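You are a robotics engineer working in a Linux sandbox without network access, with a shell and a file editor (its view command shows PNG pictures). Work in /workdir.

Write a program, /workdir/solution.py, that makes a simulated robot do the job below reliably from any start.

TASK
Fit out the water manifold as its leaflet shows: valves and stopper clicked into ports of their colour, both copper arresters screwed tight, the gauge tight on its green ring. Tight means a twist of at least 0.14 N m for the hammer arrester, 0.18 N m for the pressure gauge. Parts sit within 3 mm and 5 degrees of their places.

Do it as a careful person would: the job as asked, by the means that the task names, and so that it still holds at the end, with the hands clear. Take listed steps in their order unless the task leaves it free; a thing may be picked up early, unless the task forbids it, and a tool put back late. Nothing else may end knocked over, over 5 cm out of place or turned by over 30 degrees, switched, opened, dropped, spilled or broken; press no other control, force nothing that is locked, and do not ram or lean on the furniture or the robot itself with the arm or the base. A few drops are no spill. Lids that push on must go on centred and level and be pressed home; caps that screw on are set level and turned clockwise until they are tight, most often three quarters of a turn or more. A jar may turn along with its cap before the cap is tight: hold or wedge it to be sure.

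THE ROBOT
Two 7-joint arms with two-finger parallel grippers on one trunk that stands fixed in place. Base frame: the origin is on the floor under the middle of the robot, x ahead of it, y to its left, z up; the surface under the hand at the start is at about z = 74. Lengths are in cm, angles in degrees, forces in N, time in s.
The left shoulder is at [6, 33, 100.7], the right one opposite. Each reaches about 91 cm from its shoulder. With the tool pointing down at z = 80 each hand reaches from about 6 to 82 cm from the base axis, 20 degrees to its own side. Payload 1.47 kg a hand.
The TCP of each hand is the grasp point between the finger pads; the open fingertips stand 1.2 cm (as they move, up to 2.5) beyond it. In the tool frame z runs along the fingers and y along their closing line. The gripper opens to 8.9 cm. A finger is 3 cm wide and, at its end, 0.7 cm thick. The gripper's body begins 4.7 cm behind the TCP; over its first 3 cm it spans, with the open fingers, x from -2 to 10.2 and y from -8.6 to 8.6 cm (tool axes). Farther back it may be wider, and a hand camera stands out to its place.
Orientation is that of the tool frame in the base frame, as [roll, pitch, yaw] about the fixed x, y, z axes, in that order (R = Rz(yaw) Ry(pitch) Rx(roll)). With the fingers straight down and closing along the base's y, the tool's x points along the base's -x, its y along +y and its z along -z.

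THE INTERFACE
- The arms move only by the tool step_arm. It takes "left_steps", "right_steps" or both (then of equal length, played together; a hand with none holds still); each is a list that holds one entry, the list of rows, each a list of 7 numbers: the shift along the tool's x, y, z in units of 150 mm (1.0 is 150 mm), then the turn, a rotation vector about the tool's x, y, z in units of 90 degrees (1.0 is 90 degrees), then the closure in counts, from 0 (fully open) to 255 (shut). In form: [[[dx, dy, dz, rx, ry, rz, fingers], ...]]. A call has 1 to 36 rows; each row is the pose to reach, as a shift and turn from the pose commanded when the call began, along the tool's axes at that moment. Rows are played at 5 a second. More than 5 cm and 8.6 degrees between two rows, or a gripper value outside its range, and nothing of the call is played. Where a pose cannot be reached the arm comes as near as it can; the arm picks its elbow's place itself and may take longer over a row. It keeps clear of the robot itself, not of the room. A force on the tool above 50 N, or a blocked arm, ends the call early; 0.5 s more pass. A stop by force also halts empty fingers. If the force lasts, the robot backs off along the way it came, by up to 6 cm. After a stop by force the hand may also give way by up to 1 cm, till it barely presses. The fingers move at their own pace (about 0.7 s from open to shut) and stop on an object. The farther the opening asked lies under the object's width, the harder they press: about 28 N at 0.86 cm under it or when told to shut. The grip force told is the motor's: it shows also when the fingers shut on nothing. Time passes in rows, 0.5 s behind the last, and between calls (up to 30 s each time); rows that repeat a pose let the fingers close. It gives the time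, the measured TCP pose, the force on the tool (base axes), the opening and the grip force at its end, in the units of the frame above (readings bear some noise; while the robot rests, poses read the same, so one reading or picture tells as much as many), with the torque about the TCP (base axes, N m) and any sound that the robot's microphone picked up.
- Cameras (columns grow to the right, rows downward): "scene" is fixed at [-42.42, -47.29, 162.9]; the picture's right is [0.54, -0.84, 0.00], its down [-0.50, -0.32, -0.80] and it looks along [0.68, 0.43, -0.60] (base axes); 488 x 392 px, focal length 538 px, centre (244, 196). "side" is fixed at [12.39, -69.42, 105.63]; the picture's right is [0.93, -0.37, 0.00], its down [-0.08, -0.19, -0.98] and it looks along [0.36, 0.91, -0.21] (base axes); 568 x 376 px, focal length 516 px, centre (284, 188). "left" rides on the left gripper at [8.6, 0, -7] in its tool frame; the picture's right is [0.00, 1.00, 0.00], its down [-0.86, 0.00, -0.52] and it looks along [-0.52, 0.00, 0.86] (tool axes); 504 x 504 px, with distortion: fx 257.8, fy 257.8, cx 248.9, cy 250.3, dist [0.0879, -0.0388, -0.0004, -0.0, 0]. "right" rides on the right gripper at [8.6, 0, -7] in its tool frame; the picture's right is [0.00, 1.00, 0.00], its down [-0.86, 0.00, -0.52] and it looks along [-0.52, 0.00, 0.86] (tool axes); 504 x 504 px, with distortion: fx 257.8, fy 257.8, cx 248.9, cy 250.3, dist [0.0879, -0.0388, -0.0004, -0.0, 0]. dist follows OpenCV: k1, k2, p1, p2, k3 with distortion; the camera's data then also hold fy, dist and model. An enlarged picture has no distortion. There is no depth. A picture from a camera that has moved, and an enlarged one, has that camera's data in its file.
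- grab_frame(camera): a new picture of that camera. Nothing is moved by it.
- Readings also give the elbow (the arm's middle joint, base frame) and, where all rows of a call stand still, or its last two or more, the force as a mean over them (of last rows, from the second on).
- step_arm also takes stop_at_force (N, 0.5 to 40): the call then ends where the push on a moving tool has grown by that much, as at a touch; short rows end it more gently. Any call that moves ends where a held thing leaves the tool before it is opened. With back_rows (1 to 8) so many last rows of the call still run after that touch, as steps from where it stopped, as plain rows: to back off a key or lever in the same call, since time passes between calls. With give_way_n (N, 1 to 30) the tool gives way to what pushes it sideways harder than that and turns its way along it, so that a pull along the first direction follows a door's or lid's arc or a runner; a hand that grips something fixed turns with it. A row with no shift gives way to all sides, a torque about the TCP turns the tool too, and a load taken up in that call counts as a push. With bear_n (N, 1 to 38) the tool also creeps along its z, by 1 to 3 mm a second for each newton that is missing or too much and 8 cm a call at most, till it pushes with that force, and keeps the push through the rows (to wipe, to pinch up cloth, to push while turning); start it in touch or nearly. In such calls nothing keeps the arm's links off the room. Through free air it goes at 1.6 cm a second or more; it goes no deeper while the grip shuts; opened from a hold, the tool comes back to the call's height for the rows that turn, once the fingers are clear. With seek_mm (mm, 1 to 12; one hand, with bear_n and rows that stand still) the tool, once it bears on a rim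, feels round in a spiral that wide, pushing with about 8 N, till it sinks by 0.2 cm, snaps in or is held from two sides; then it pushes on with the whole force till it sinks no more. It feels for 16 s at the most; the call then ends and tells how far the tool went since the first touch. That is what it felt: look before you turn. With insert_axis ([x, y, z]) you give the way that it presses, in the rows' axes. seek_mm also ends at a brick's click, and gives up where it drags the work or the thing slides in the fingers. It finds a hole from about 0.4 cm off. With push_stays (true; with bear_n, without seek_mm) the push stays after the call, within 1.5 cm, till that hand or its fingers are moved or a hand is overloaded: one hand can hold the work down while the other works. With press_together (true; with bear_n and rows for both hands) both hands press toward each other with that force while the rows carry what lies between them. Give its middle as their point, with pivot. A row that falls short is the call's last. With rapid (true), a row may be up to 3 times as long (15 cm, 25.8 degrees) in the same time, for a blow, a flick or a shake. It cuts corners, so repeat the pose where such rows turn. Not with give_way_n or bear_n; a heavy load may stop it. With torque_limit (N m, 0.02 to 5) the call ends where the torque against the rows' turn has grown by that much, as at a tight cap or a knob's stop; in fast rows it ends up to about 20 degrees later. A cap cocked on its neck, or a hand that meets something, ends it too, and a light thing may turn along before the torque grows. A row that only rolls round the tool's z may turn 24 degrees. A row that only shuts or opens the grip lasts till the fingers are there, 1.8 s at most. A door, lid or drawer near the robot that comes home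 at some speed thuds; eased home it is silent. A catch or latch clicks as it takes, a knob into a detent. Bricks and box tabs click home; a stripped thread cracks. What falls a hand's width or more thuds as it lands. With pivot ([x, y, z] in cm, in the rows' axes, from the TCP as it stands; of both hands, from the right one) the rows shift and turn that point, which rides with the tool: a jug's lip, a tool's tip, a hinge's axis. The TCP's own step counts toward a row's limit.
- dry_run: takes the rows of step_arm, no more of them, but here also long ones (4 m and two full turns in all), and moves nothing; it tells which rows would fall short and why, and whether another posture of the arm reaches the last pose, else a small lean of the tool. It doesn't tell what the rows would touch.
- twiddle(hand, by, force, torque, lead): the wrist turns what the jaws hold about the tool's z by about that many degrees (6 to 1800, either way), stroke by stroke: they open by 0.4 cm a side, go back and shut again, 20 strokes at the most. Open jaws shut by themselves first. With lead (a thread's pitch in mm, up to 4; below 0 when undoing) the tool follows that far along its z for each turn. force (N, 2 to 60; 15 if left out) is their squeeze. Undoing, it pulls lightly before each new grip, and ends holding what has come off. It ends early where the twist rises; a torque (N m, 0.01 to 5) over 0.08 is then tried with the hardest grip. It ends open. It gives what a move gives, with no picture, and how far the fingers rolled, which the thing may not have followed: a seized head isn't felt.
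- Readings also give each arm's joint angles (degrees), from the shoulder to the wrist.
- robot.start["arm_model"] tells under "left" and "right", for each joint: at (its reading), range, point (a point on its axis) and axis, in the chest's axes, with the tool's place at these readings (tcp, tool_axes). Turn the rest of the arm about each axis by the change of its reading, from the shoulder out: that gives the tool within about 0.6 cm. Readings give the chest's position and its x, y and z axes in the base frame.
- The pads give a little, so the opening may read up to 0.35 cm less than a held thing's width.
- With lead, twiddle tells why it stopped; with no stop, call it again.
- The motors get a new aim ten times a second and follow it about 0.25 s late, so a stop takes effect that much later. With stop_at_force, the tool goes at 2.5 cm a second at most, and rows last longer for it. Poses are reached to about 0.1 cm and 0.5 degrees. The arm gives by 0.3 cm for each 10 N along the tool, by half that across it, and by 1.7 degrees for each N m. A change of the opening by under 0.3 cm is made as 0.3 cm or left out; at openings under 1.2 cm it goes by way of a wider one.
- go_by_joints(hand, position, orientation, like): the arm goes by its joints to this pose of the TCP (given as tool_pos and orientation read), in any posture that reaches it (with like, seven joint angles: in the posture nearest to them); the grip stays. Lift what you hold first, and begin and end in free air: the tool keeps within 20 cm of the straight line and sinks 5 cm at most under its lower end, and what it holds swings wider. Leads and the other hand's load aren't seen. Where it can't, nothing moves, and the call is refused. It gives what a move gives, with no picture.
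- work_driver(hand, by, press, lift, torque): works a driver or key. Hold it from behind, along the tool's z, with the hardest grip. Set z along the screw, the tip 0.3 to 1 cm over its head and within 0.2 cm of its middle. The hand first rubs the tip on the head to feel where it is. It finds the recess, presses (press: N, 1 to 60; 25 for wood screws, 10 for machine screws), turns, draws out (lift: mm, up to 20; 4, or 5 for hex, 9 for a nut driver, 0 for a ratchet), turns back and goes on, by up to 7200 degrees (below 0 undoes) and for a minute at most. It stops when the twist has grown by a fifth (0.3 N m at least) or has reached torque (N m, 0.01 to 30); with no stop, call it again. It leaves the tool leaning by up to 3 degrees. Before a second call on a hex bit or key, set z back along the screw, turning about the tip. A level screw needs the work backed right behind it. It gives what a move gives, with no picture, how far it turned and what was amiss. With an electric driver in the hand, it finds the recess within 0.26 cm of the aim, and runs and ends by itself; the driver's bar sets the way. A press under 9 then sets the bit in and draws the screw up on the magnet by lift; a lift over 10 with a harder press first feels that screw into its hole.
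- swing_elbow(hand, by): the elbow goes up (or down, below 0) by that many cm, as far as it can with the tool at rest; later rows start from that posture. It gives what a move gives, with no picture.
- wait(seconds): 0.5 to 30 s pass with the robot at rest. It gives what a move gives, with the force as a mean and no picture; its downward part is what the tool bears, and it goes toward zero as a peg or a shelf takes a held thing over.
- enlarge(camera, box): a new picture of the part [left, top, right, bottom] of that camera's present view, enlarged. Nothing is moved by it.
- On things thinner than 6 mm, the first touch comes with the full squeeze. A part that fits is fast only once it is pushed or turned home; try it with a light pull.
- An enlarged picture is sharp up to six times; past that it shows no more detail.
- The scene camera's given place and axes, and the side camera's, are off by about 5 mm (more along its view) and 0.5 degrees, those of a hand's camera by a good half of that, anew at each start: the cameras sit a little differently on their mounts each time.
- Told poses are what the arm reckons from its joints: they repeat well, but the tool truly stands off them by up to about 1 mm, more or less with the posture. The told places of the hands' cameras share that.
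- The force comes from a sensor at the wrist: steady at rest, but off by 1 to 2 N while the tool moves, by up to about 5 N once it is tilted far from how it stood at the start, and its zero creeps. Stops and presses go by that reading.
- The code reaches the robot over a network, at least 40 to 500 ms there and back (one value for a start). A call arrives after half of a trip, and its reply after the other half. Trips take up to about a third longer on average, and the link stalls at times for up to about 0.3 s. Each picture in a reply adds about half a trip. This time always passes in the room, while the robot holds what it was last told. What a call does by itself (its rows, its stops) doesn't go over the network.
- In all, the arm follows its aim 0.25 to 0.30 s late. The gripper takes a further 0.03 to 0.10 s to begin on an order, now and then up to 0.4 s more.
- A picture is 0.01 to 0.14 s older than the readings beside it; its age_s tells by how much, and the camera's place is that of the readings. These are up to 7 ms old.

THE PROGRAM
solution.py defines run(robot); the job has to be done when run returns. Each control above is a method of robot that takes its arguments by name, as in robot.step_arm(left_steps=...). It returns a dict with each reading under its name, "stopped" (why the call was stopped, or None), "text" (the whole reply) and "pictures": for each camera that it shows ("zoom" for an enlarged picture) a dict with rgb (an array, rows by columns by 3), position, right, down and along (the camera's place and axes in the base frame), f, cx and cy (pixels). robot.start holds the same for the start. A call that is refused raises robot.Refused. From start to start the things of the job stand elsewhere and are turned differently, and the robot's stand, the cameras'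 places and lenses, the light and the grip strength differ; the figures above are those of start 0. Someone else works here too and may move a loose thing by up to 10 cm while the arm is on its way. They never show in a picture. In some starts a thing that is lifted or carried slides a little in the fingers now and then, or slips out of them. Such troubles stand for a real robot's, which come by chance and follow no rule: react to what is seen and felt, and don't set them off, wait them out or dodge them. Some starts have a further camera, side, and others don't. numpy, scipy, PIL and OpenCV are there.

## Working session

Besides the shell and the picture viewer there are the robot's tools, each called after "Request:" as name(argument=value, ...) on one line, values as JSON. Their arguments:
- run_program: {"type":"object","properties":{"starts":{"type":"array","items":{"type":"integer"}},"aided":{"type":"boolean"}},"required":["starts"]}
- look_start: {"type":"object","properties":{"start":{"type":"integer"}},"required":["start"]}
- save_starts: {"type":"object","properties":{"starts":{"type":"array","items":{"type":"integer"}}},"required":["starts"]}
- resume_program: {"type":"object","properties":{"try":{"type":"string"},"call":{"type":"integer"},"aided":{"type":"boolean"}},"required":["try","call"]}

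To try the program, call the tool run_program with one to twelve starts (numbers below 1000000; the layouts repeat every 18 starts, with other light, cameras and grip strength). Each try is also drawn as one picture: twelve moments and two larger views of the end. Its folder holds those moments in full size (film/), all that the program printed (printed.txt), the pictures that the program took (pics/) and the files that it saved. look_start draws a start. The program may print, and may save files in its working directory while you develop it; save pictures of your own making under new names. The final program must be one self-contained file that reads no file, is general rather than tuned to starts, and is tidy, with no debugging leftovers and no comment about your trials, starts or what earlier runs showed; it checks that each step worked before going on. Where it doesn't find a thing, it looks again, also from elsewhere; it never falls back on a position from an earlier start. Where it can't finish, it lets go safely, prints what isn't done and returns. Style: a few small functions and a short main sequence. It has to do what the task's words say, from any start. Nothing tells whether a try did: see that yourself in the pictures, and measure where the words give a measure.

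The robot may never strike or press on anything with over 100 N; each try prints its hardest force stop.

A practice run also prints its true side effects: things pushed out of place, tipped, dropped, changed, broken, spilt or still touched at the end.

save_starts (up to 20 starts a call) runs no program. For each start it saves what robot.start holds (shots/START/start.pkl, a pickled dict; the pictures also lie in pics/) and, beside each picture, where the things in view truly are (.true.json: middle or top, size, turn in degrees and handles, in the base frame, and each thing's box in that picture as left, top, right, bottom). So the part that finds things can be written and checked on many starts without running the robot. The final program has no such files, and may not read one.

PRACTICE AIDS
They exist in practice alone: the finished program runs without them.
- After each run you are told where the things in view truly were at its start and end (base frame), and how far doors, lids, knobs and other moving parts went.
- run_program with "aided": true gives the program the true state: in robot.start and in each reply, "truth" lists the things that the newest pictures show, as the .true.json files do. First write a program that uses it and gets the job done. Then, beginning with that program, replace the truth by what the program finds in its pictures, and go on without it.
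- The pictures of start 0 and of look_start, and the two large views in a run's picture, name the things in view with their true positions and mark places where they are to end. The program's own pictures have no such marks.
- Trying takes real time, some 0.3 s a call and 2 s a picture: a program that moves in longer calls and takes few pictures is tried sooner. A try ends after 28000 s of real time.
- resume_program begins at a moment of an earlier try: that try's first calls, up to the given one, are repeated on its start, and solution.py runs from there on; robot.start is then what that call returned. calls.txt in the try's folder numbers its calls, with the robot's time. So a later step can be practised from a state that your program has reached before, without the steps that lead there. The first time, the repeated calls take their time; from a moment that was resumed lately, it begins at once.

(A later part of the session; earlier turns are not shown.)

```bash
cd /workdir; ls; wc -l src/*.py; cat src/a_model.py
```

```text
d1.py
data.pkl
data.py
dev.py
e1.py
fake.py
lib0.py
lst.py
mont.py
pics
runs
shots
solution.py
src
start0
t1.py
t2.py
t3.py
t4.py
t5.py
t6.py
tmp
  232 src/a_model.py
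  206 src/b_arm.py
  185 src/c_see.py
  159 src/d_parts.py
  782 total
"""Fits out the water manifold in the order of its leaflet.

Lengths are in cm and angles in degrees. Places on the bench are given in the manifold's own frame: its
origin lies under the middle of the plate, x runs from the cold bar to the hot one, and z is up.
"""
from collections import Counter, namedtuple
from dataclasses import dataclass
from itertools import product

import cv2
import numpy as np
from scipy.optimize import least_squares
from scipy.spatial.transform import Rotation


class Trouble(Exception):
    """A step did not work as planned."""


# ---------------------------------------------------------------- geometry

UP = np.array([0.0, 0.0, 1.0])


def unit(v):
    return v / np.linalg.norm(v, axis=-1, keepdims=True)


def level(yaw):
    """The level direction at this bearing."""
    yaw = np.radians(yaw)
    return np.stack([np.cos(yaw), np.sin(yaw), 0 * yaw], -1)


def bearing(v):
    return np.degrees(np.arctan2(v[..., 1], v[..., 0]))


def turned(yaw):
    return Rotation.from_euler("z", yaw, degrees=True).as_matrix()


def hand_axes(yaw, tilt):
    """Tool axes with x toward yaw, the jaws level, and the camera's side lifted by tilt."""
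    yaw, tilt = np.broadcast_arrays(yaw, np.radians(tilt))
    out, cos, sin = level(yaw), np.cos(tilt)[..., None], np.sin(tilt)[..., None]
    x, z = out * cos + UP * sin, out * sin - UP * cos
    return np.stack([x, np.cross(z, x), z], -1)


def placed(points, place, axes):
    """The points as each of these poses carries them."""
    return points @ np.swapaxes(axes, -1, -2) + place[..., None, :]


def grid(*ranges):
    return np.stack(np.meshgrid(*ranges, indexing="ij"), -1).reshape(-1, len(ranges)).astype(float)


def box_points(x, y, z, step):
    """Points on the faces of a box with these spans."""
    points = grid(*(np.linspace(a, b, int(np.ceil((b - a) / step)) + 1) for a, b in (x, y, z)))
    return points[((points == points.min(0)) | (points == points.max(0))).any(1)]


def circle(radius, height, count):
    """Points round the z axis, and the way that the circle runs at each."""
    yaw = (np.arange(count) + 0.5) * 360 / count
    return radius * level(yaw) + height * UP, level(yaw + 90)


# ---------------------------------------------------------------- the hand

OPEN, FINGERTIP, PAD_HALF, LIMB_RADIUS = 8.88, 2.45, 1.55, 6.0
FINGER = np.vstack([box_points((-PAD_HALF, PAD_HALF), (0, 0.7), (-1.6, FINGERTIP), 0.7),
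                    box_points((-0.8, 0.8), (1.35, 1.35), (-1.6, 1.35), 0.8)])
KNUCKLE = np.array([[x, y, z] for x in (-1.8, 0, 1.8) for y, z in ((1.6, -2.3), (3.3, -4), (4.9, -5))])
PALM_AND_CAMERA = np.vstack([box_points((-2.4, 2.4), (-5.2, 5.2), (-4.7, -4.7), 2),
                             box_points((-3.8, 3.8), (-5.2, 5.2), (-15, -8.5), 3.5),
                             box_points((-5.5, -5.5), (-3, 3), (-12, -8.4), 2),
                             box_points((8, 10.8), (-1.3, 1.3), (-9.8, -6.5), 1.7),
                             box_points((5, 7), (-1.3, 1.3), (-11, -11), 2)])


def retraction(opening):
    """How far the fingertips draw back as the jaws open."""
    return np.interp(opening, [4, 5, 7, 8.9], [0, 0.12, 0.5, 1.2])


def hand_points(opening):
    """Points on the fingers, and on the rest of the hand, in the tool frame."""
    shift, mirror = [0, opening / 2, -retraction(opening)], [1, -1, 1]
    finger, knuckle = FINGER + shift, np.minimum(KNUCKLE + shift, 8.6)
    return np.vstack([finger, finger * mirror]), np.vstack([knuckle, knuckle * mirror, PALM_AND_CAMERA])


# ---------------------------------------------------------------- the parts

@dataclass(eq=False)
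class Kind:
    """A sort of part, as a stack of cylinders (radius, top, tint) from its tip up. The last one is its head."""
    name: str
    stack: list
    entry: float  # how far its tip goes from the first touch to its seat
    push: float  # N, to put it on
    twist: float = 0.0  # N m, to screw it tight
    bore: float = 0.0
    outlines: tuple = None

    def __post_init__(self):
        self.radius, self.length, self.tint = self.stack[-1]
        lows = [0] + [top for _, top, _ in self.stack]
        self.cylinders = [(radius, low, top, tint) for low, (radius, top, tint) in zip(lows, self.stack)]
        self.middle = (lows[-2] + self.length) / 2


def stem(tint):
    return [(0.7, 0.62, tint), (0.73, 0.82, None), (0.7, 1.58, tint)]


RED, BLUE = (Kind(f"{tint} valve", stem("brass") + [(1.12, 2.15, "brass"), (0.55, 2.88, "brass"), (1.4, 4.67, tint)],
                  entry=1.6, push=30) for tint in ("red", "blue"))
STOPPER = Kind("stopper", stem("pale") + [(1.22, 3.4, "pale")], entry=1.6, push=10)
RING = Kind("ring", [(1.33, 0.8, "green")], entry=1.55, push=5, bore=0.64)
ARRESTER = Kind("arrester", [(1.28, 1.75, "brass"), (1.24, 7.8, "copper")], entry=1.55, push=8, twist=0.19)
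GAUGE = Kind("gauge", [(1.25, 1.25, "brass"), (0.6, 2.35, "brass"), (2.17, 4.4, "pale")], entry=0.75, push=8, twist=0.25)


@dataclass(eq=False)
class Part:
    """A part somewhere: the middle of its head, and its axis from tip to head."""
    kind: Kind
    head: np.ndarray
    axis: np.ndarray
    score: float = 1.0

    def at(self, height):
        """The point of its axis that far from the tip."""
        return self.head + np.multiply.outer(np.subtract(height, self.kind.middle), self.axis)

    def moved(self, place, axes):
        return Part(self.kind, place + axes @ self.head, axes @ self.axis)

    def seen_from(self, place, axes):
        return Part(self.kind, (self.head - place) @ axes, self.axis @ axes)

    def hull(self):
        """Points round both of its ends."""
        corners = grid((-1, 1), (-1, 1), (-1, 1)) * self.kind.radius
        return np.vstack([end + corners - np.outer(corners @ self.axis, self.axis) for end in self.at([0, self.kind.length])])

    def solids(self):
        upright, lying = abs(self.axis[2]), np.hypot(*self.axis[:2])
        for radius, low, top, _ in self.kind.cylinders:
            half = (top - low) / 2
            yield Solid(self.at(low + half) + (half * upright + radius * lying) * UP, bearing(self.axis),
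                        (half * lying, radius * (1 - upright)), radius * upright, self)


# ---------------------------------------------------------------- the bench

Solid = namedtuple("Solid", "top yaw half rounding owner", defaults=[None])
BENCH_Z = 74.0
FRONT_X, WALL_Y = -28.0, 39.7
LEAFLET_X, LEAFLET_LEAN, LEAFLET_TOP = 9.5, 0.7, 26.5
BLOCK_HALF, BLOCK_TOP = (5.0, 11.2), 2.1
COLD, HOT, PORT_YS = -3.4, 3.4, (-2.25, 2.95, 8.15, 13.35)
PORT_RADIUS, BORE_RADIUS, PORT_TOP = 1.36, 0.72, 5.6
PORTS = grid((COLD, HOT), PORT_YS, [4.0])
STUDS = np.array([[COLD, -13.35, 4.6], [HOT, -8.05, 4.6], [COLD, -8.05, 4.6]])
PIPES = {"blue": grid([-7.3], PORT_YS, [2.4]), "red": grid([7.3], np.delete(PORT_YS, 1), [2.4])}
FIXTURES = ([((0, 0, 0.8), (8.4, 17.8), 0), ((COLD, -0.05, 4), (1.6, 15.55), 0), ((HOT, 2.6, 4), (1.6, 12.9), 0)]
            + [(screw, (0, 0), 0.5) for screw in grid((-7.3, 7.3), (-16.7, 16.7), [1.15])]
            + [((x, 16.5, 3.5), (1.15, 1), 0) for x in (COLD, HOT)]
            + [((0.92 * x, y, 3.15), (1.75, 0.75), 0) for pipes in PIPES.values() for x, y, _ in pipes]
            + [((x, y, PORT_TOP), (0, 0), 1.4) for x, y, _ in PORTS]
            + [((x, y, z + up), (0, 0), radius) for x, y, z in STUDS for up, radius in ((0, 1.35), (1.55, 0.55))])
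LEAFLET = ([(RED, port) for port in PORTS[[7, 6, 4]]] + [(STOPPER, PORTS[5])] + [(BLUE, port) for port in PORTS[3::-1]]
           + [(RING, STUDS[0]), (ARRESTER, STUDS[1]), (ARRESTER, STUDS[2]), (GAUGE, STUDS[0] + RING.length * UP)])


class Bench:
    """The manifold's frame, the parts, and all else that the arms must keep clear of."""

    def __init__(self):
        self.origin, self.yaw, self.block, self.columns = None, 0.0, [], []
        self.loose, self.fitted = [], []

    def place(self, local):
        return self.origin + local @ turned(self.yaw).T

    def local(self, points):
        return (points - self.origin) @ turned(self.yaw)

    def missing(self):
        """The kinds of which not all parts are accounted for."""
        return Counter(kind for kind, _ in LEAFLET) - Counter(part.kind for part in self.loose + self.fitted)

    def solids(self):
        tops = self.place(np.array([top for top, _, _ in FIXTURES]))
        fixtures = [Solid(top, self.yaw, half, rounding) for top, (_, half, rounding) in zip(tops, FIXTURES)]
        return fixtures + self.block + self.columns + [s for part in self.loose + self.fitted for s in part.solids()]

    def room_gap(self, points):
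        """Each point's distance from the bench top, the wall and the leaflet."""
        x, y, z = np.moveaxis(self.local(points), -1, 0)
        leaflet = np.maximum((LEAFLET_X + LEAFLET_LEAN * z - x) / np.hypot(1, LEAFLET_LEAN), z - LEAFLET_TOP)
        return np.minimum(np.minimum(z, WALL_Y - y), leaflet)

    def gap(self, points, skip=None, cap=2.0):
        """The least distance of each set of points from anything, up to cap. All things reach down to the bench.

        Left out are the part skip, and what stands in line with it."""
        flat = points.reshape(-1, 3)
        gaps = np.minimum(self.room_gap(flat), cap)
        x, y, z = np.ascontiguousarray(flat.T, np.float32)
        for top, yaw, half, rounding, owner in self.solids():
            if skip and (owner is skip or not any(half) and np.hypot(*(top - skip.head)[:2]) < 0.2):
                continue
            reach = np.hypot(*half) + rounding + cap
            near = np.flatnonzero((z < top[2] + cap) & (np.abs(x - top[0]) < reach) & (np.abs(y - top[1]) < reach))
            if len(near):
                offset = (flat[near] - top) @ turned(yaw)
                outside = np.abs(offset[:, :2]) - half
                beside = np.hypot(*np.maximum(outside, 0).T) + np.minimum(outside.max(1), 0) - rounding
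                gaps[near] = np.minimum(gaps[near], np.maximum(beside, offset[:, 2]))
        return gaps.reshape(points.shape[:-1]).min(-1)

    def hand_gap(self, place, axes, opening, skip=None):
        """The room round the hand at each pose; its body is given more than its fingers."""
        fingers, body = (self.gap(placed(points, place, axes), skip) for points in hand_points(opening))
        return np.minimum(fingers, body - 0.4)
```

```bash
cd /workdir; cat src/b_arm.py
```

```text
# ---------------------------------------------------------------- the arms

class Chain:
    """The kinematics of one arm, for many postures (degrees) at once."""

    def __init__(self, start, side):
        model, chest = start["arm_model"][side], np.array(start["chest axes"]).T
        self.rest, self.limits = np.array(model["at"]), np.array(model["range"]).T
        self.points = model["point"] @ chest.T + start["chest position"]
        self.axes = unit(model["axis"] @ chest.T)
        self.tcp = chest @ model["tcp"] + start["chest position"]
        self.tool = chest @ np.transpose(model["tool_axes"])
        self.shoulder = self.points[0]

    def forward(self, q):
        """The tool's place and axes, and each joint's place and axis."""
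        turn, shift, points, axes = np.tile(np.eye(3), (len(q), 1, 1)), 0, [], []
        for point, axis, angle in zip(self.points, self.axes, np.radians(q - self.rest).T):
            points.append(turn @ point + shift)
            axes.append(turn @ axis)
            turn = turn @ Rotation.from_rotvec(np.outer(angle, axis)).as_matrix()
            shift = points[-1] - turn @ point
        return turn @ self.tcp + shift, turn @ self.tool, np.stack(points, 1), np.stack(axes, 1)

    def inverse(self, place, axes, seed, rounds=14):
        """Postures near the seeds, with their third joint kept, and whether they reach."""
        q, free = np.array(seed, float), [0, 1, 3, 4, 5, 6]
        for _ in range(rounds):
            tcp, tool, points, spins = self.forward(q)
            error = np.hstack([(place - tcp) / 30, np.cross(tool, axes, axis=1).sum(2) / 2])
            jacobian = np.concatenate([np.cross(spins, tcp[:, None] - points) / 30, spins], 2)[:, free]
            normal = jacobian @ jacobian.transpose(0, 2, 1) + 1e-3 * np.eye(6)
            step = np.degrees(np.linalg.solve(normal, jacobian @ error[..., None])[..., 0])
            q[:, free] += step / np.maximum(1, np.abs(step).max(1, keepdims=True) / 35)
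            q[:, 6] = (q[:, 6] + 180) % 360 - 180
        inside = ((q > self.limits[0] + 5) & (q < self.limits[1] - 5)).all(1) & (q[:, 3] > 25)
        return q, inside & (np.abs(error).max(1) < 0.003) & ((tool * axes).sum((1, 2)) > 2.9)

    def seeds(self, place, axes, swivel, bend):
        """Rough elbow-up postures for these poses."""
        wrist = place - 25 * axes[..., 2] - self.shoulder
        q = np.tile([0, 10, swivel, 100, 0, bend, 0.0], (len(place), 1))
        q[:, 0] = bearing(wrist) * self.axes[0, 2] - swivel
        tool = self.forward(q)[1]
        roll = bearing(np.einsum("nij,ni->nj", tool, axes[..., 0]))
        q[:, 6] = roll * np.sign(self.axes[6] @ self.tool[:, 2])
        return q

    def limb(self, q):
        """Middles of balls that cover the arm from the elbow to the hand."""
        _, tool, points, axes = self.forward(q)
        elbow, wrist = points[:, 3], points[:, 4]
        bend = wrist + axes[:, 4] * ((elbow - wrist) * axes[:, 4]).sum(1, keepdims=True)
        balls = [points[:, 2], (wrist + 3 * bend) / 4, points[:, 6], points[:, 6] - 10 * tool[..., 2]]
        for side in (-4, 4):
            balls += [elbow + side * axes[:, 3] / 2, wrist + side * axes[:, 5], (2 * wrist + bend) / 3 + side * axes[:, 5]]
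        return np.stack(balls, 1)


class Arm:
    """One arm with its hand and camera."""

    def __init__(self, robot, side, bench):
        self.robot, self.side, self.bench = robot, side, bench
        self.chain = Chain(robot.start, side)
        self.other, self.held, self.opening = None, None, OPEN
        self.note(robot.start)
        self.lens = robot.start["pictures"][side]
        self.eye = (self.lens["position"] - self.place) @ self.axes
        self.eye_axes = self.axes.T @ np.column_stack([self.lens[k] for k in ("right", "down", "along")])
        self.eye_error, self.bench_colour = np.zeros(6), None

    def note(self, reply, aim=None):
        """Takes the readings, and keeps the commanded pose that later rows start from."""
        read = lambda name: np.array(reply[f"{self.side}_{name}"], float)
        self.place, self.q, self.width = read("tool_pos"), read("joint angles"), read("width")
        self.axes = Rotation.from_euler("xyz", read("orientation"), degrees=True).as_matrix()
        self.force, self.torque = read("force"), read("ft_torque")
        self.stopped, self.heard = reply["stopped"], str(reply.get("heard") or "")
        self.aim = (self.place, self.axes) if aim is None or self.stopped else aim

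    def move(self, place=None, axes=None, opening=None, pace=2.5, turn=8.0, rest=0, **options):
        """A straight move. Returns whether it ran to its end."""
        from_place, from_axes = self.aim
        place, axes = from_place if place is None else place, from_axes if axes is None else axes
        self.opening = self.opening if opening is None else opening
        shift = (place - from_place) @ from_axes
        spin = Rotation.from_matrix(from_axes.T @ axes).as_rotvec(degrees=True)
        count = int(np.clip(np.ceil(max(np.linalg.norm(shift) / pace, np.linalg.norm(spin) / turn)), 1, 30))
        closure = int(round(255 * (1 - self.opening / OPEN)))
        rows = [[*(shift * k / 15).tolist(), *(spin * k / 90).tolist(), closure]
                for k in np.minimum(np.arange(1, count + rest + 1) / count, 1)]
        reply = self.robot.step_arm(**{f"{self.side}_steps": [rows]}, **options)
        self.note(reply, None if "bear_n" in options else (place, axes))
        return not self.stopped

    def limb_room(self, q):
        """How far the arm keeps from the room and from the other arm."""
        limb = self.chain.limb(q)
        others = np.vstack([self.other.chain.limb(self.other.q[None])[0], self.other.place])
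        apart = np.linalg.norm(limb[:, :, None] - others, axis=-1).min((1, 2))
        return np.minimum(self.bench.room_gap(limb).min(1) - LIMB_RADIUS, apart - 16)

    def room(self, q):
        """How far the arm, the hand and its load keep from everything."""
        place, axes = self.chain.forward(q)[:2]
        fingers, body = hand_points(self.width)
        hand = placed(np.vstack([fingers[::4], body] + ([self.held.hull()] if self.held else [])), place, axes)
        return np.minimum(self.limb_room(q) + 2, self.bench.gap(hand))

    def postures(self, place, axes, lift=0.0):
        """For each pose, the best posture at lift above it, and its cost: infinite where none will do."""
        best, cost = np.zeros((len(place), 7)), np.full(len(place), np.inf)
        for swivel, bend in ((0, 50), (35, 50), (-35, 50), (0, -45)) if len(place) else ():
            low, reached = self.chain.inverse(place, axes, self.chain.seeds(place, axes, swivel, bend))
            high, lifted = self.chain.inverse(place + lift * UP, axes, low, 6)
            room, worst = np.minimum(self.limb_room(low), self.limb_room(high)), np.maximum(np.abs(low), np.abs(high))
            strain = abs(swivel) + 10 * np.maximum(3 - room, 0) + np.maximum(worst[:, 4] - 70, 0)
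            strain += 2 * np.maximum(worst[:, 6] - 150, 0) + 2 * np.maximum(50 - low[:, 3], 0)
            better = reached & lifted & (np.abs(high - low).max(1) < 50) & (room > 0) & (strain < cost)
            best[better], cost[better] = high[better], strain[better]
        return best, cost

    def detour(self, starts, ends, margin):
        """The tool's way between postures; infinite where it comes too near to anything or sags."""
        starts, ends = np.broadcast_arrays(starts, ends)
        path = np.linspace(starts, ends, 13, axis=1)
        tcp = self.chain.forward(path.reshape(-1, 7))[0].reshape(len(path), -1, 3)
        stray = np.linalg.norm(tcp - np.linspace(tcp[:, 0], tcp[:, -1], 13, axis=1), axis=2).max(1)
        good = (stray < 14) & (tcp[:, :, 2].min(1) > tcp[:, [0, -1], 2].min(1) - 3.5)
        if good.any():
            good[good] = self.room(path[good].reshape(-1, 7)).reshape(-1, 13).min(1) > margin
        length = np.linalg.norm(np.diff(tcp, axis=1), axis=2).sum(1) + np.abs(ends - starts).max(1) / 10
        return np.where(good, length, np.inf)

    def route(self, goal):
        """Postures that lead to the goal with room to spare."""
        ends = np.array([self.q, goal])
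        margin = min(1.5, self.room(ends).min() - 0.3)
        if np.isfinite(self.detour(ends[:1], ends[1:], margin)[0]):
            return [goal]
        noise = np.random.default_rng(0).normal(size=(80, 7)) * [0.7, 1, 0.5, 1, 1, 1, 1]
        for stops, spread in product((1, 2), (8, 16, 32)):
            vias = [np.clip(q + spread * noise, *self.chain.limits * 0.96) for q in np.linspace(*ends, stops + 2)[1:-1]]
            length = sum(self.detour(a, b, margin) for a, b in zip([ends[:1], *vias], [*vias, ends[1:]]))
            if np.isfinite(length.min()):
                return [via[length.argmin()] for via in vias] + [goal]
        raise Trouble("no clear way for the arm")

    def travel(self, goal):
        for q in self.route(goal) if np.abs(goal - self.q).max() > 1 else ():
            place, axes = (v[0] for v in self.chain.forward(q[None])[:2])
            angles = Rotation.from_matrix(axes).as_euler("xyz", degrees=True)
            self.note(self.robot.go_by_joints(hand=self.side, position=place.tolist(), orientation=angles.tolist(),
                                              like=q.tolist()), (place, axes))
            self.check_hold()
            if self.stopped:
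                raise Trouble(self.stopped)

    def check_hold(self):
        if self.held and self.width < 0.4:
            name, self.held = self.held.kind.name, None
            raise Trouble(f"the {name} slipped out of the fingers")

    def park(self):
        """Folds the arm up in front of its shoulder."""
        ahead, yaw = grid((20, 24, 28), (0, 30, -30)).T
        place = self.chain.shoulder * [1, 1, 0] + ahead[:, None] * level(0) + (BENCH_Z + 44) * UP
        q, cost = self.postures(place, hand_axes(yaw, 0))
        best = np.argmin(cost + ahead + np.abs(yaw))
        if np.isfinite(cost[best]) and np.linalg.norm(place - self.place, axis=1).min() > 1:
            self.travel(q[best])

    def picture(self, target, radius):
        """An enlarged picture round the target from where the hand is."""
        local = ((target - self.place) @ self.axes - self.eye) @ self.eye_axes
        centre = self.lens["f"] * local[:2] / local[2] + [self.lens["cx"], self.lens["cy"]]
        size = np.array(self.lens["rgb"].shape[1::-1])
        half = int(np.clip(self.lens["f"] * radius / local[2], 42, size.min() / 2))
        centre = np.clip(centre.astype(int), half, size - half)
        box = [*(centre - half).tolist(), *(centre + half).tolist()]
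        return View(self.robot.enlarge(camera=self.side, box=box)["pictures"]["zoom"], self.bench_colour, self.eye_error)

    def look(self, target, radius, count=2, turning=0.0):
        """Pictures of the target from different sides; turning asks for different turns of the hand too."""
        if self.opening != OPEN:
            self.move(opening=OPEN)
        around, slant, yaw, tilt = grid(range(0, 360, 30), (18, 30), range(0, 360, 30), range(-30, 61, 15)).T
        sight, axes = hand_axes(around, slant)[..., 2], hand_axes(yaw, tilt)
        local = np.einsum("ni,nij->nj", sight, axes) @ self.eye_axes
        framed = (np.abs(local[:, :2] / local[:, 2:] - [0, -0.35]) < [0.4, 0.16]).all(1)
        sight, axes, slant, yaw = sight[framed], axes[framed], slant[framed], yaw[framed]
        q, cost = self.postures(target - max(2.3 * radius, 24) * sight - axes @ self.eye, axes)
        cost[self.room(q) < 1.9] = np.inf
        views, sameness = [], np.zeros(len(q))
        for _ in range(count):
            best = np.argmin(cost + 3 * slant + np.abs(q - self.q).max(1) + sameness)
            if not np.isfinite(cost[best]):
                raise Trouble("no place to look from")
            self.travel(q[best])
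            views.append(self.picture(target, radius))
            parallax = np.degrees(np.linalg.norm(sight - sight[best], axis=1))
            sameness += 12 * np.maximum(33 - parallax, 0) + turning * np.maximum(level(yaw) @ level(yaw[best]), 0)
        return views
```

```bash
cd /workdir; cat src/c_see.py
```

```text
# ---------------------------------------------------------------- pictures

TINTS = {"red": (0.97, 0.06), "blue": (-0.45, 0.67), "green": (-0.68, -0.31), "brass": (0.15, -0.75),
         "copper": (0.38, -0.32), "wood": (0.09, -0.15), "pale": (-0.08, 0.125)}


def blur(image, sigma):
    return cv2.GaussianBlur(image, (0, 0), sigma)


def chroma(rgb):
    """Red and blue against green, as logarithms: these hardly change with shade."""
    log = np.log(blur(rgb.astype(np.float32), 1.2) + 4)
    return log[..., ::2] - log[..., 1:2]


def tint_maps(rgb, bench_colour):
    """How much each pixel shows each tint, judged against the bench's colour nearby."""
    colour, bright = chroma(rgb) - np.float32(bench_colour), np.clip(rgb.max(2) / np.float32(20) - 1, 0, 1)
    benchlike = (bright * np.exp(-(colour ** 2).sum(2) / 0.01))[..., None]
    wide = lambda image: cv2.resize(blur(image[::8, ::8], 10), rgb.shape[1::-1]).reshape(image.shape)
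    colour -= wide(colour * benchlike) / (wide(benchlike) + 0.02)
    maps = {}
    for name, (a, b) in TINTS.items():
        size = np.hypot(a, b)
        along, across = np.moveaxis(colour @ np.float32([[a, -b], [b, a]]) / np.float32(size ** 2), 2, 0)
        maps[name] = bright * np.clip(4 * along - 1.3, 0, 1) * np.clip(6 - 2 * along, 0, 1) \
            * np.exp(-(across / (0.35 * np.maximum(along, 0.1) + 0.03 / size)) ** 2).astype(np.float32)
    return maps


def edge_map(rgb):
    """Thin edges, each with its normal as a vector of twice the angle."""
    log = blur(np.log(rgb.astype(np.float32) + 25), 1.4)
    across, down = (cv2.Sobel(log, cv2.CV_32F, *order) * 1000 for order in ((1, 0), (0, 1)))
    noise = max(np.median(np.hypot(across, down).max(2)), 22)
    thin = cv2.Canny(across.astype(np.int16), down.astype(np.int16), 2 * noise, 3.2 * noise, L2gradient=True) > 0
    normal = np.dstack([(across ** 2 - down ** 2).sum(2), 2 * (across * down).sum(2)])
    return thin[..., None] * normal / (np.linalg.norm(normal, axis=2, keepdims=True) + 1e-6)


class View:
    """A picture, its camera, and the tints and edges that it shows."""

    def __init__(self, picture, bench_colour=None, error=np.zeros(6)):
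        self.rgb, self.f, self.centre = picture["rgb"], picture["f"], np.array([picture["cx"], picture["cy"]])
        self.told = np.array(picture["position"]), np.column_stack([picture[k] for k in ("right", "down", "along")])
        self.correct(error)
        if bench_colour is None:
            bench_colour = np.median(chroma(self.rgb)[self.rgb.max(2) >= np.median(self.rgb.max(2))], axis=0)
        self.tints, self.edges, self.blurred = tint_maps(self.rgb, bench_colour), edge_map(self.rgb), {}

    def correct(self, error):
        """Shifts and turns the camera from its told place by the error of its mount."""
        place, axes = self.told
        self.eye, self.axes = place + axes @ error[:3], axes @ Rotation.from_rotvec(error[3:], degrees=True).as_matrix()

    def pixels(self, points):
        local = (points - self.eye) @ self.axes
        return self.f * local[..., :2] / np.maximum(local[..., 2:], 0.1) + self.centre - 0.5

    def sigma(self, size, point):
        """About how many pixels this size takes at that point."""
        return 1.2 * 2 ** max(round(np.log2(size * self.f / np.linalg.norm(point - self.eye) / 1.2)), 0)

    def read(self, name, sigma, pixels, outside=0.0):
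        """A tint, or the edges, blurred by sigma, at these pixels."""
        if (name, sigma) not in self.blurred:
            image = self.edges * np.float32(2.5 * sigma) if name == "edges" else self.tints[name]
            self.blurred[name, sigma] = blur(image, sigma)
        where = pixels.reshape(-1, pixels.shape[-2], 2).astype(np.float32)
        values = cv2.remap(self.blurred[name, sigma], where, None, cv2.INTER_LINEAR, borderValue=[outside] * 2)
        return values.reshape(pixels.shape[:-1] + values.shape[2:])

    def edge_match(self, pixels, runs, sigma):
        """How well edges at these pixels go along these runs, from -1 to 1."""
        x, y = np.moveaxis(runs, -1, 0)
        normal = self.read("edges", sigma, pixels)
        return np.clip((normal[..., 0] * (y * y - x * x) - normal[..., 1] * 2 * x * y) / (x * x + y * y + 1e-9), -1, 1)


def climb(score, poses, shift, swing, slacks, count=48):
    """Improves each pose (a place and a direction) by a shrinking random search."""
    rng, spread = np.random.default_rng(0), np.diag([shift] * 3 + [swing] * 3) ** 2 * np.ones((len(poses), 1, 1))
    for slack in slacks:
        steps = rng.normal(size=(len(poses), count, 6)) @ np.linalg.cholesky(spread + 1e-7 * np.eye(6)).transpose(0, 2, 1)
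        tries = poses[:, None] + steps
        tries[..., 3:] = unit(tries[..., 3:])
        order = np.argsort(-score(tries.reshape(-1, 6), slack).reshape(-1, count))
        steps = np.take_along_axis(tries - poses[:, None], order[:, :count // 6, None], 1)
        poses, spread = poses + steps.mean(1), 0.6 * spread + 0.4 * steps.transpose(0, 2, 1) @ steps / (count // 6)
    return np.hstack([poses[:, :3], unit(poses[:, 3:])])


# ---------------------------------------------------------------- finding the manifold and the block

def find_pattern(views, pattern, floor):
    """Where on the bench a pattern of tinted spots shows best: its place, its bearing and its score."""
    plane = grid(np.arange(5, 100, 0.5), np.arange(-60, 65, 0.5), [floor]).reshape(190, 250, 3)
    seen = {}
    for tint, spots in pattern.items():
        reads = [view.read(tint, view.sigma(0.4, plane[90, 140]), view.pixels(plane + spots[0, 2] * UP)) for view in views]
        seen[tint] = np.sqrt(np.sort(reads, 0)[-2:].mean(0))
    best = (None, 0, 0)
    for yaw in range(-180, 180, 2):
        score = np.mean([np.roll(seen[tint], np.round(-2 * spot[:2]).astype(int), (0, 1))
                         for tint, spots in pattern.items() for spot in spots @ turned(yaw).T], 0)
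        if score.max() > best[2]:
            best = plane.reshape(-1, 3)[score.argmax()], yaw, score.max()
    return best


def find_manifold(views, bench):
    """Sets the bench's frame roughly from the pipes and studs. Returns whether they were seen."""
    origin, yaw, score = find_pattern(views, {**PIPES, "brass": STUDS + 0.3 * UP}, BENCH_Z)
    if score > 0.6:
        bench.origin, bench.yaw = origin, yaw
    return score > 0.6


def find_block(views, bench):
    """Finds the wooden block by its colour, and then exactly by the edges of its top."""
    (x, y), along = BLOCK_HALF, np.linspace(-0.95, 0.95, 24)
    spots = grid((0.7 - x, x - 0.7), np.linspace(0.7 - y, y - 0.7, 5), [BLOCK_TOP])
    place, yaw, score = find_pattern(views, {"wood": spots}, bench.origin[2])
    points = np.vstack([grid((-x, x), y * along, [0]), grid(x * along[::2], (-y, y), [0])])
    runs = np.repeat([[0, 0.01, 0], [0.01, 0, 0]], [48, 24], 0)

    def outline(poses, slack):
        total, axes = -50 * np.abs(poses[:, 2] - bench.origin[2] - BLOCK_TOP) ** 2 - poses[:, 5] ** 2, turned(bearing(poses[:, 3:]))
        for view in views:
            pixels = view.pixels(placed(points, poses[:, :3], axes))
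            ahead = view.pixels(placed(points + runs, poses[:, :3], axes))
            total = total + view.edge_match(pixels, ahead - pixels, view.sigma(slack, place)).mean(1)
        return total

    if score > 0.6:
        pose = climb(outline, np.r_[place + BLOCK_TOP * UP, level(yaw)][None], 0.3, 0.03, np.geomspace(0.3, 0.05, 16))[0]
        bench.block = [Solid(pose[:3], bearing(pose[3:]), BLOCK_HALF, 0)]


def sight_port(view, top, window):
    """The pixel at which the top of the port near there shows, and how clear it is."""
    points, runs = (np.vstack(v) for v in zip(circle(PORT_RADIUS, 0, 40), circle(BORE_RADIUS, 0, 24)))
    pixels = view.pixels(top + points)
    shifts = grid(*[np.linspace(-1, 1, 21) * window * view.f / np.linalg.norm(top - view.eye)] * 2)
    score = view.edge_match(pixels + shifts[:, None], view.pixels(top + points + 0.01 * runs) - pixels, 1.2).mean(1)
    return view.pixels(top) + shifts[score.argmax()], score.max()


def calibrate(views, bench):
    """Fits the manifold's frame, and the mounting error of each arm's camera, to the ports in that arm's views."""
    def apply(x):
        bench.origin[:2], bench.yaw = x[:2], x[2]
        for arm, error in zip(views, x[3:].reshape(-1, 6)):
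            arm.eye_error = error
            for view in views[arm]:
                view.correct(error)
        return bench.place(PORTS * [1, 1, 0] + PORT_TOP * UP)

    def misses(x):
        tops = apply(x)
        return np.concatenate([(view.pixels(tops[k]) - pixel) * 30 / view.f for view, k, pixel in sightings] + [0.05 * x[3:]])

    x = np.r_[bench.origin[:2], bench.yaw, np.zeros(6 * len(views))]
    for window in (1.0, 0.5, 0.2):
        found = [(view, k, *sight_port(view, top, window))
                 for k, top in enumerate(apply(x)) for group in views.values() for view in group]
        sightings = [(view, k, pixel) for view, k, pixel, score in found if score > 0.3]
        x = least_squares(misses, x, loss="cauchy", f_scale=window / 4).x
    if (np.abs(misses(x)[:2 * len(sightings)]).reshape(-1, 2).max(1) < 0.15).sum() < len(found) / 2:
        raise Trouble("the manifold's ports were not seen clearly")


def bench_colour(views, bench):
    """The colour of the bare bench round the manifold as these views show it."""
    spots = bench.place(np.vstack([grid((-10.5, 10.5), range(-20, 21, 4), [0]), grid(range(-8, 9, 4), (-20, 20), [0])]))
    samples = []
    for view in views:
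        pixels = view.pixels(spots)
        columns, rows = pixels[((pixels > 0) & (pixels < view.rgb.shape[1::-1])).all(1)].astype(int).T
        samples.append(chroma(view.rgb)[rows, columns])
    return np.median(np.vstack(samples), 0)
```

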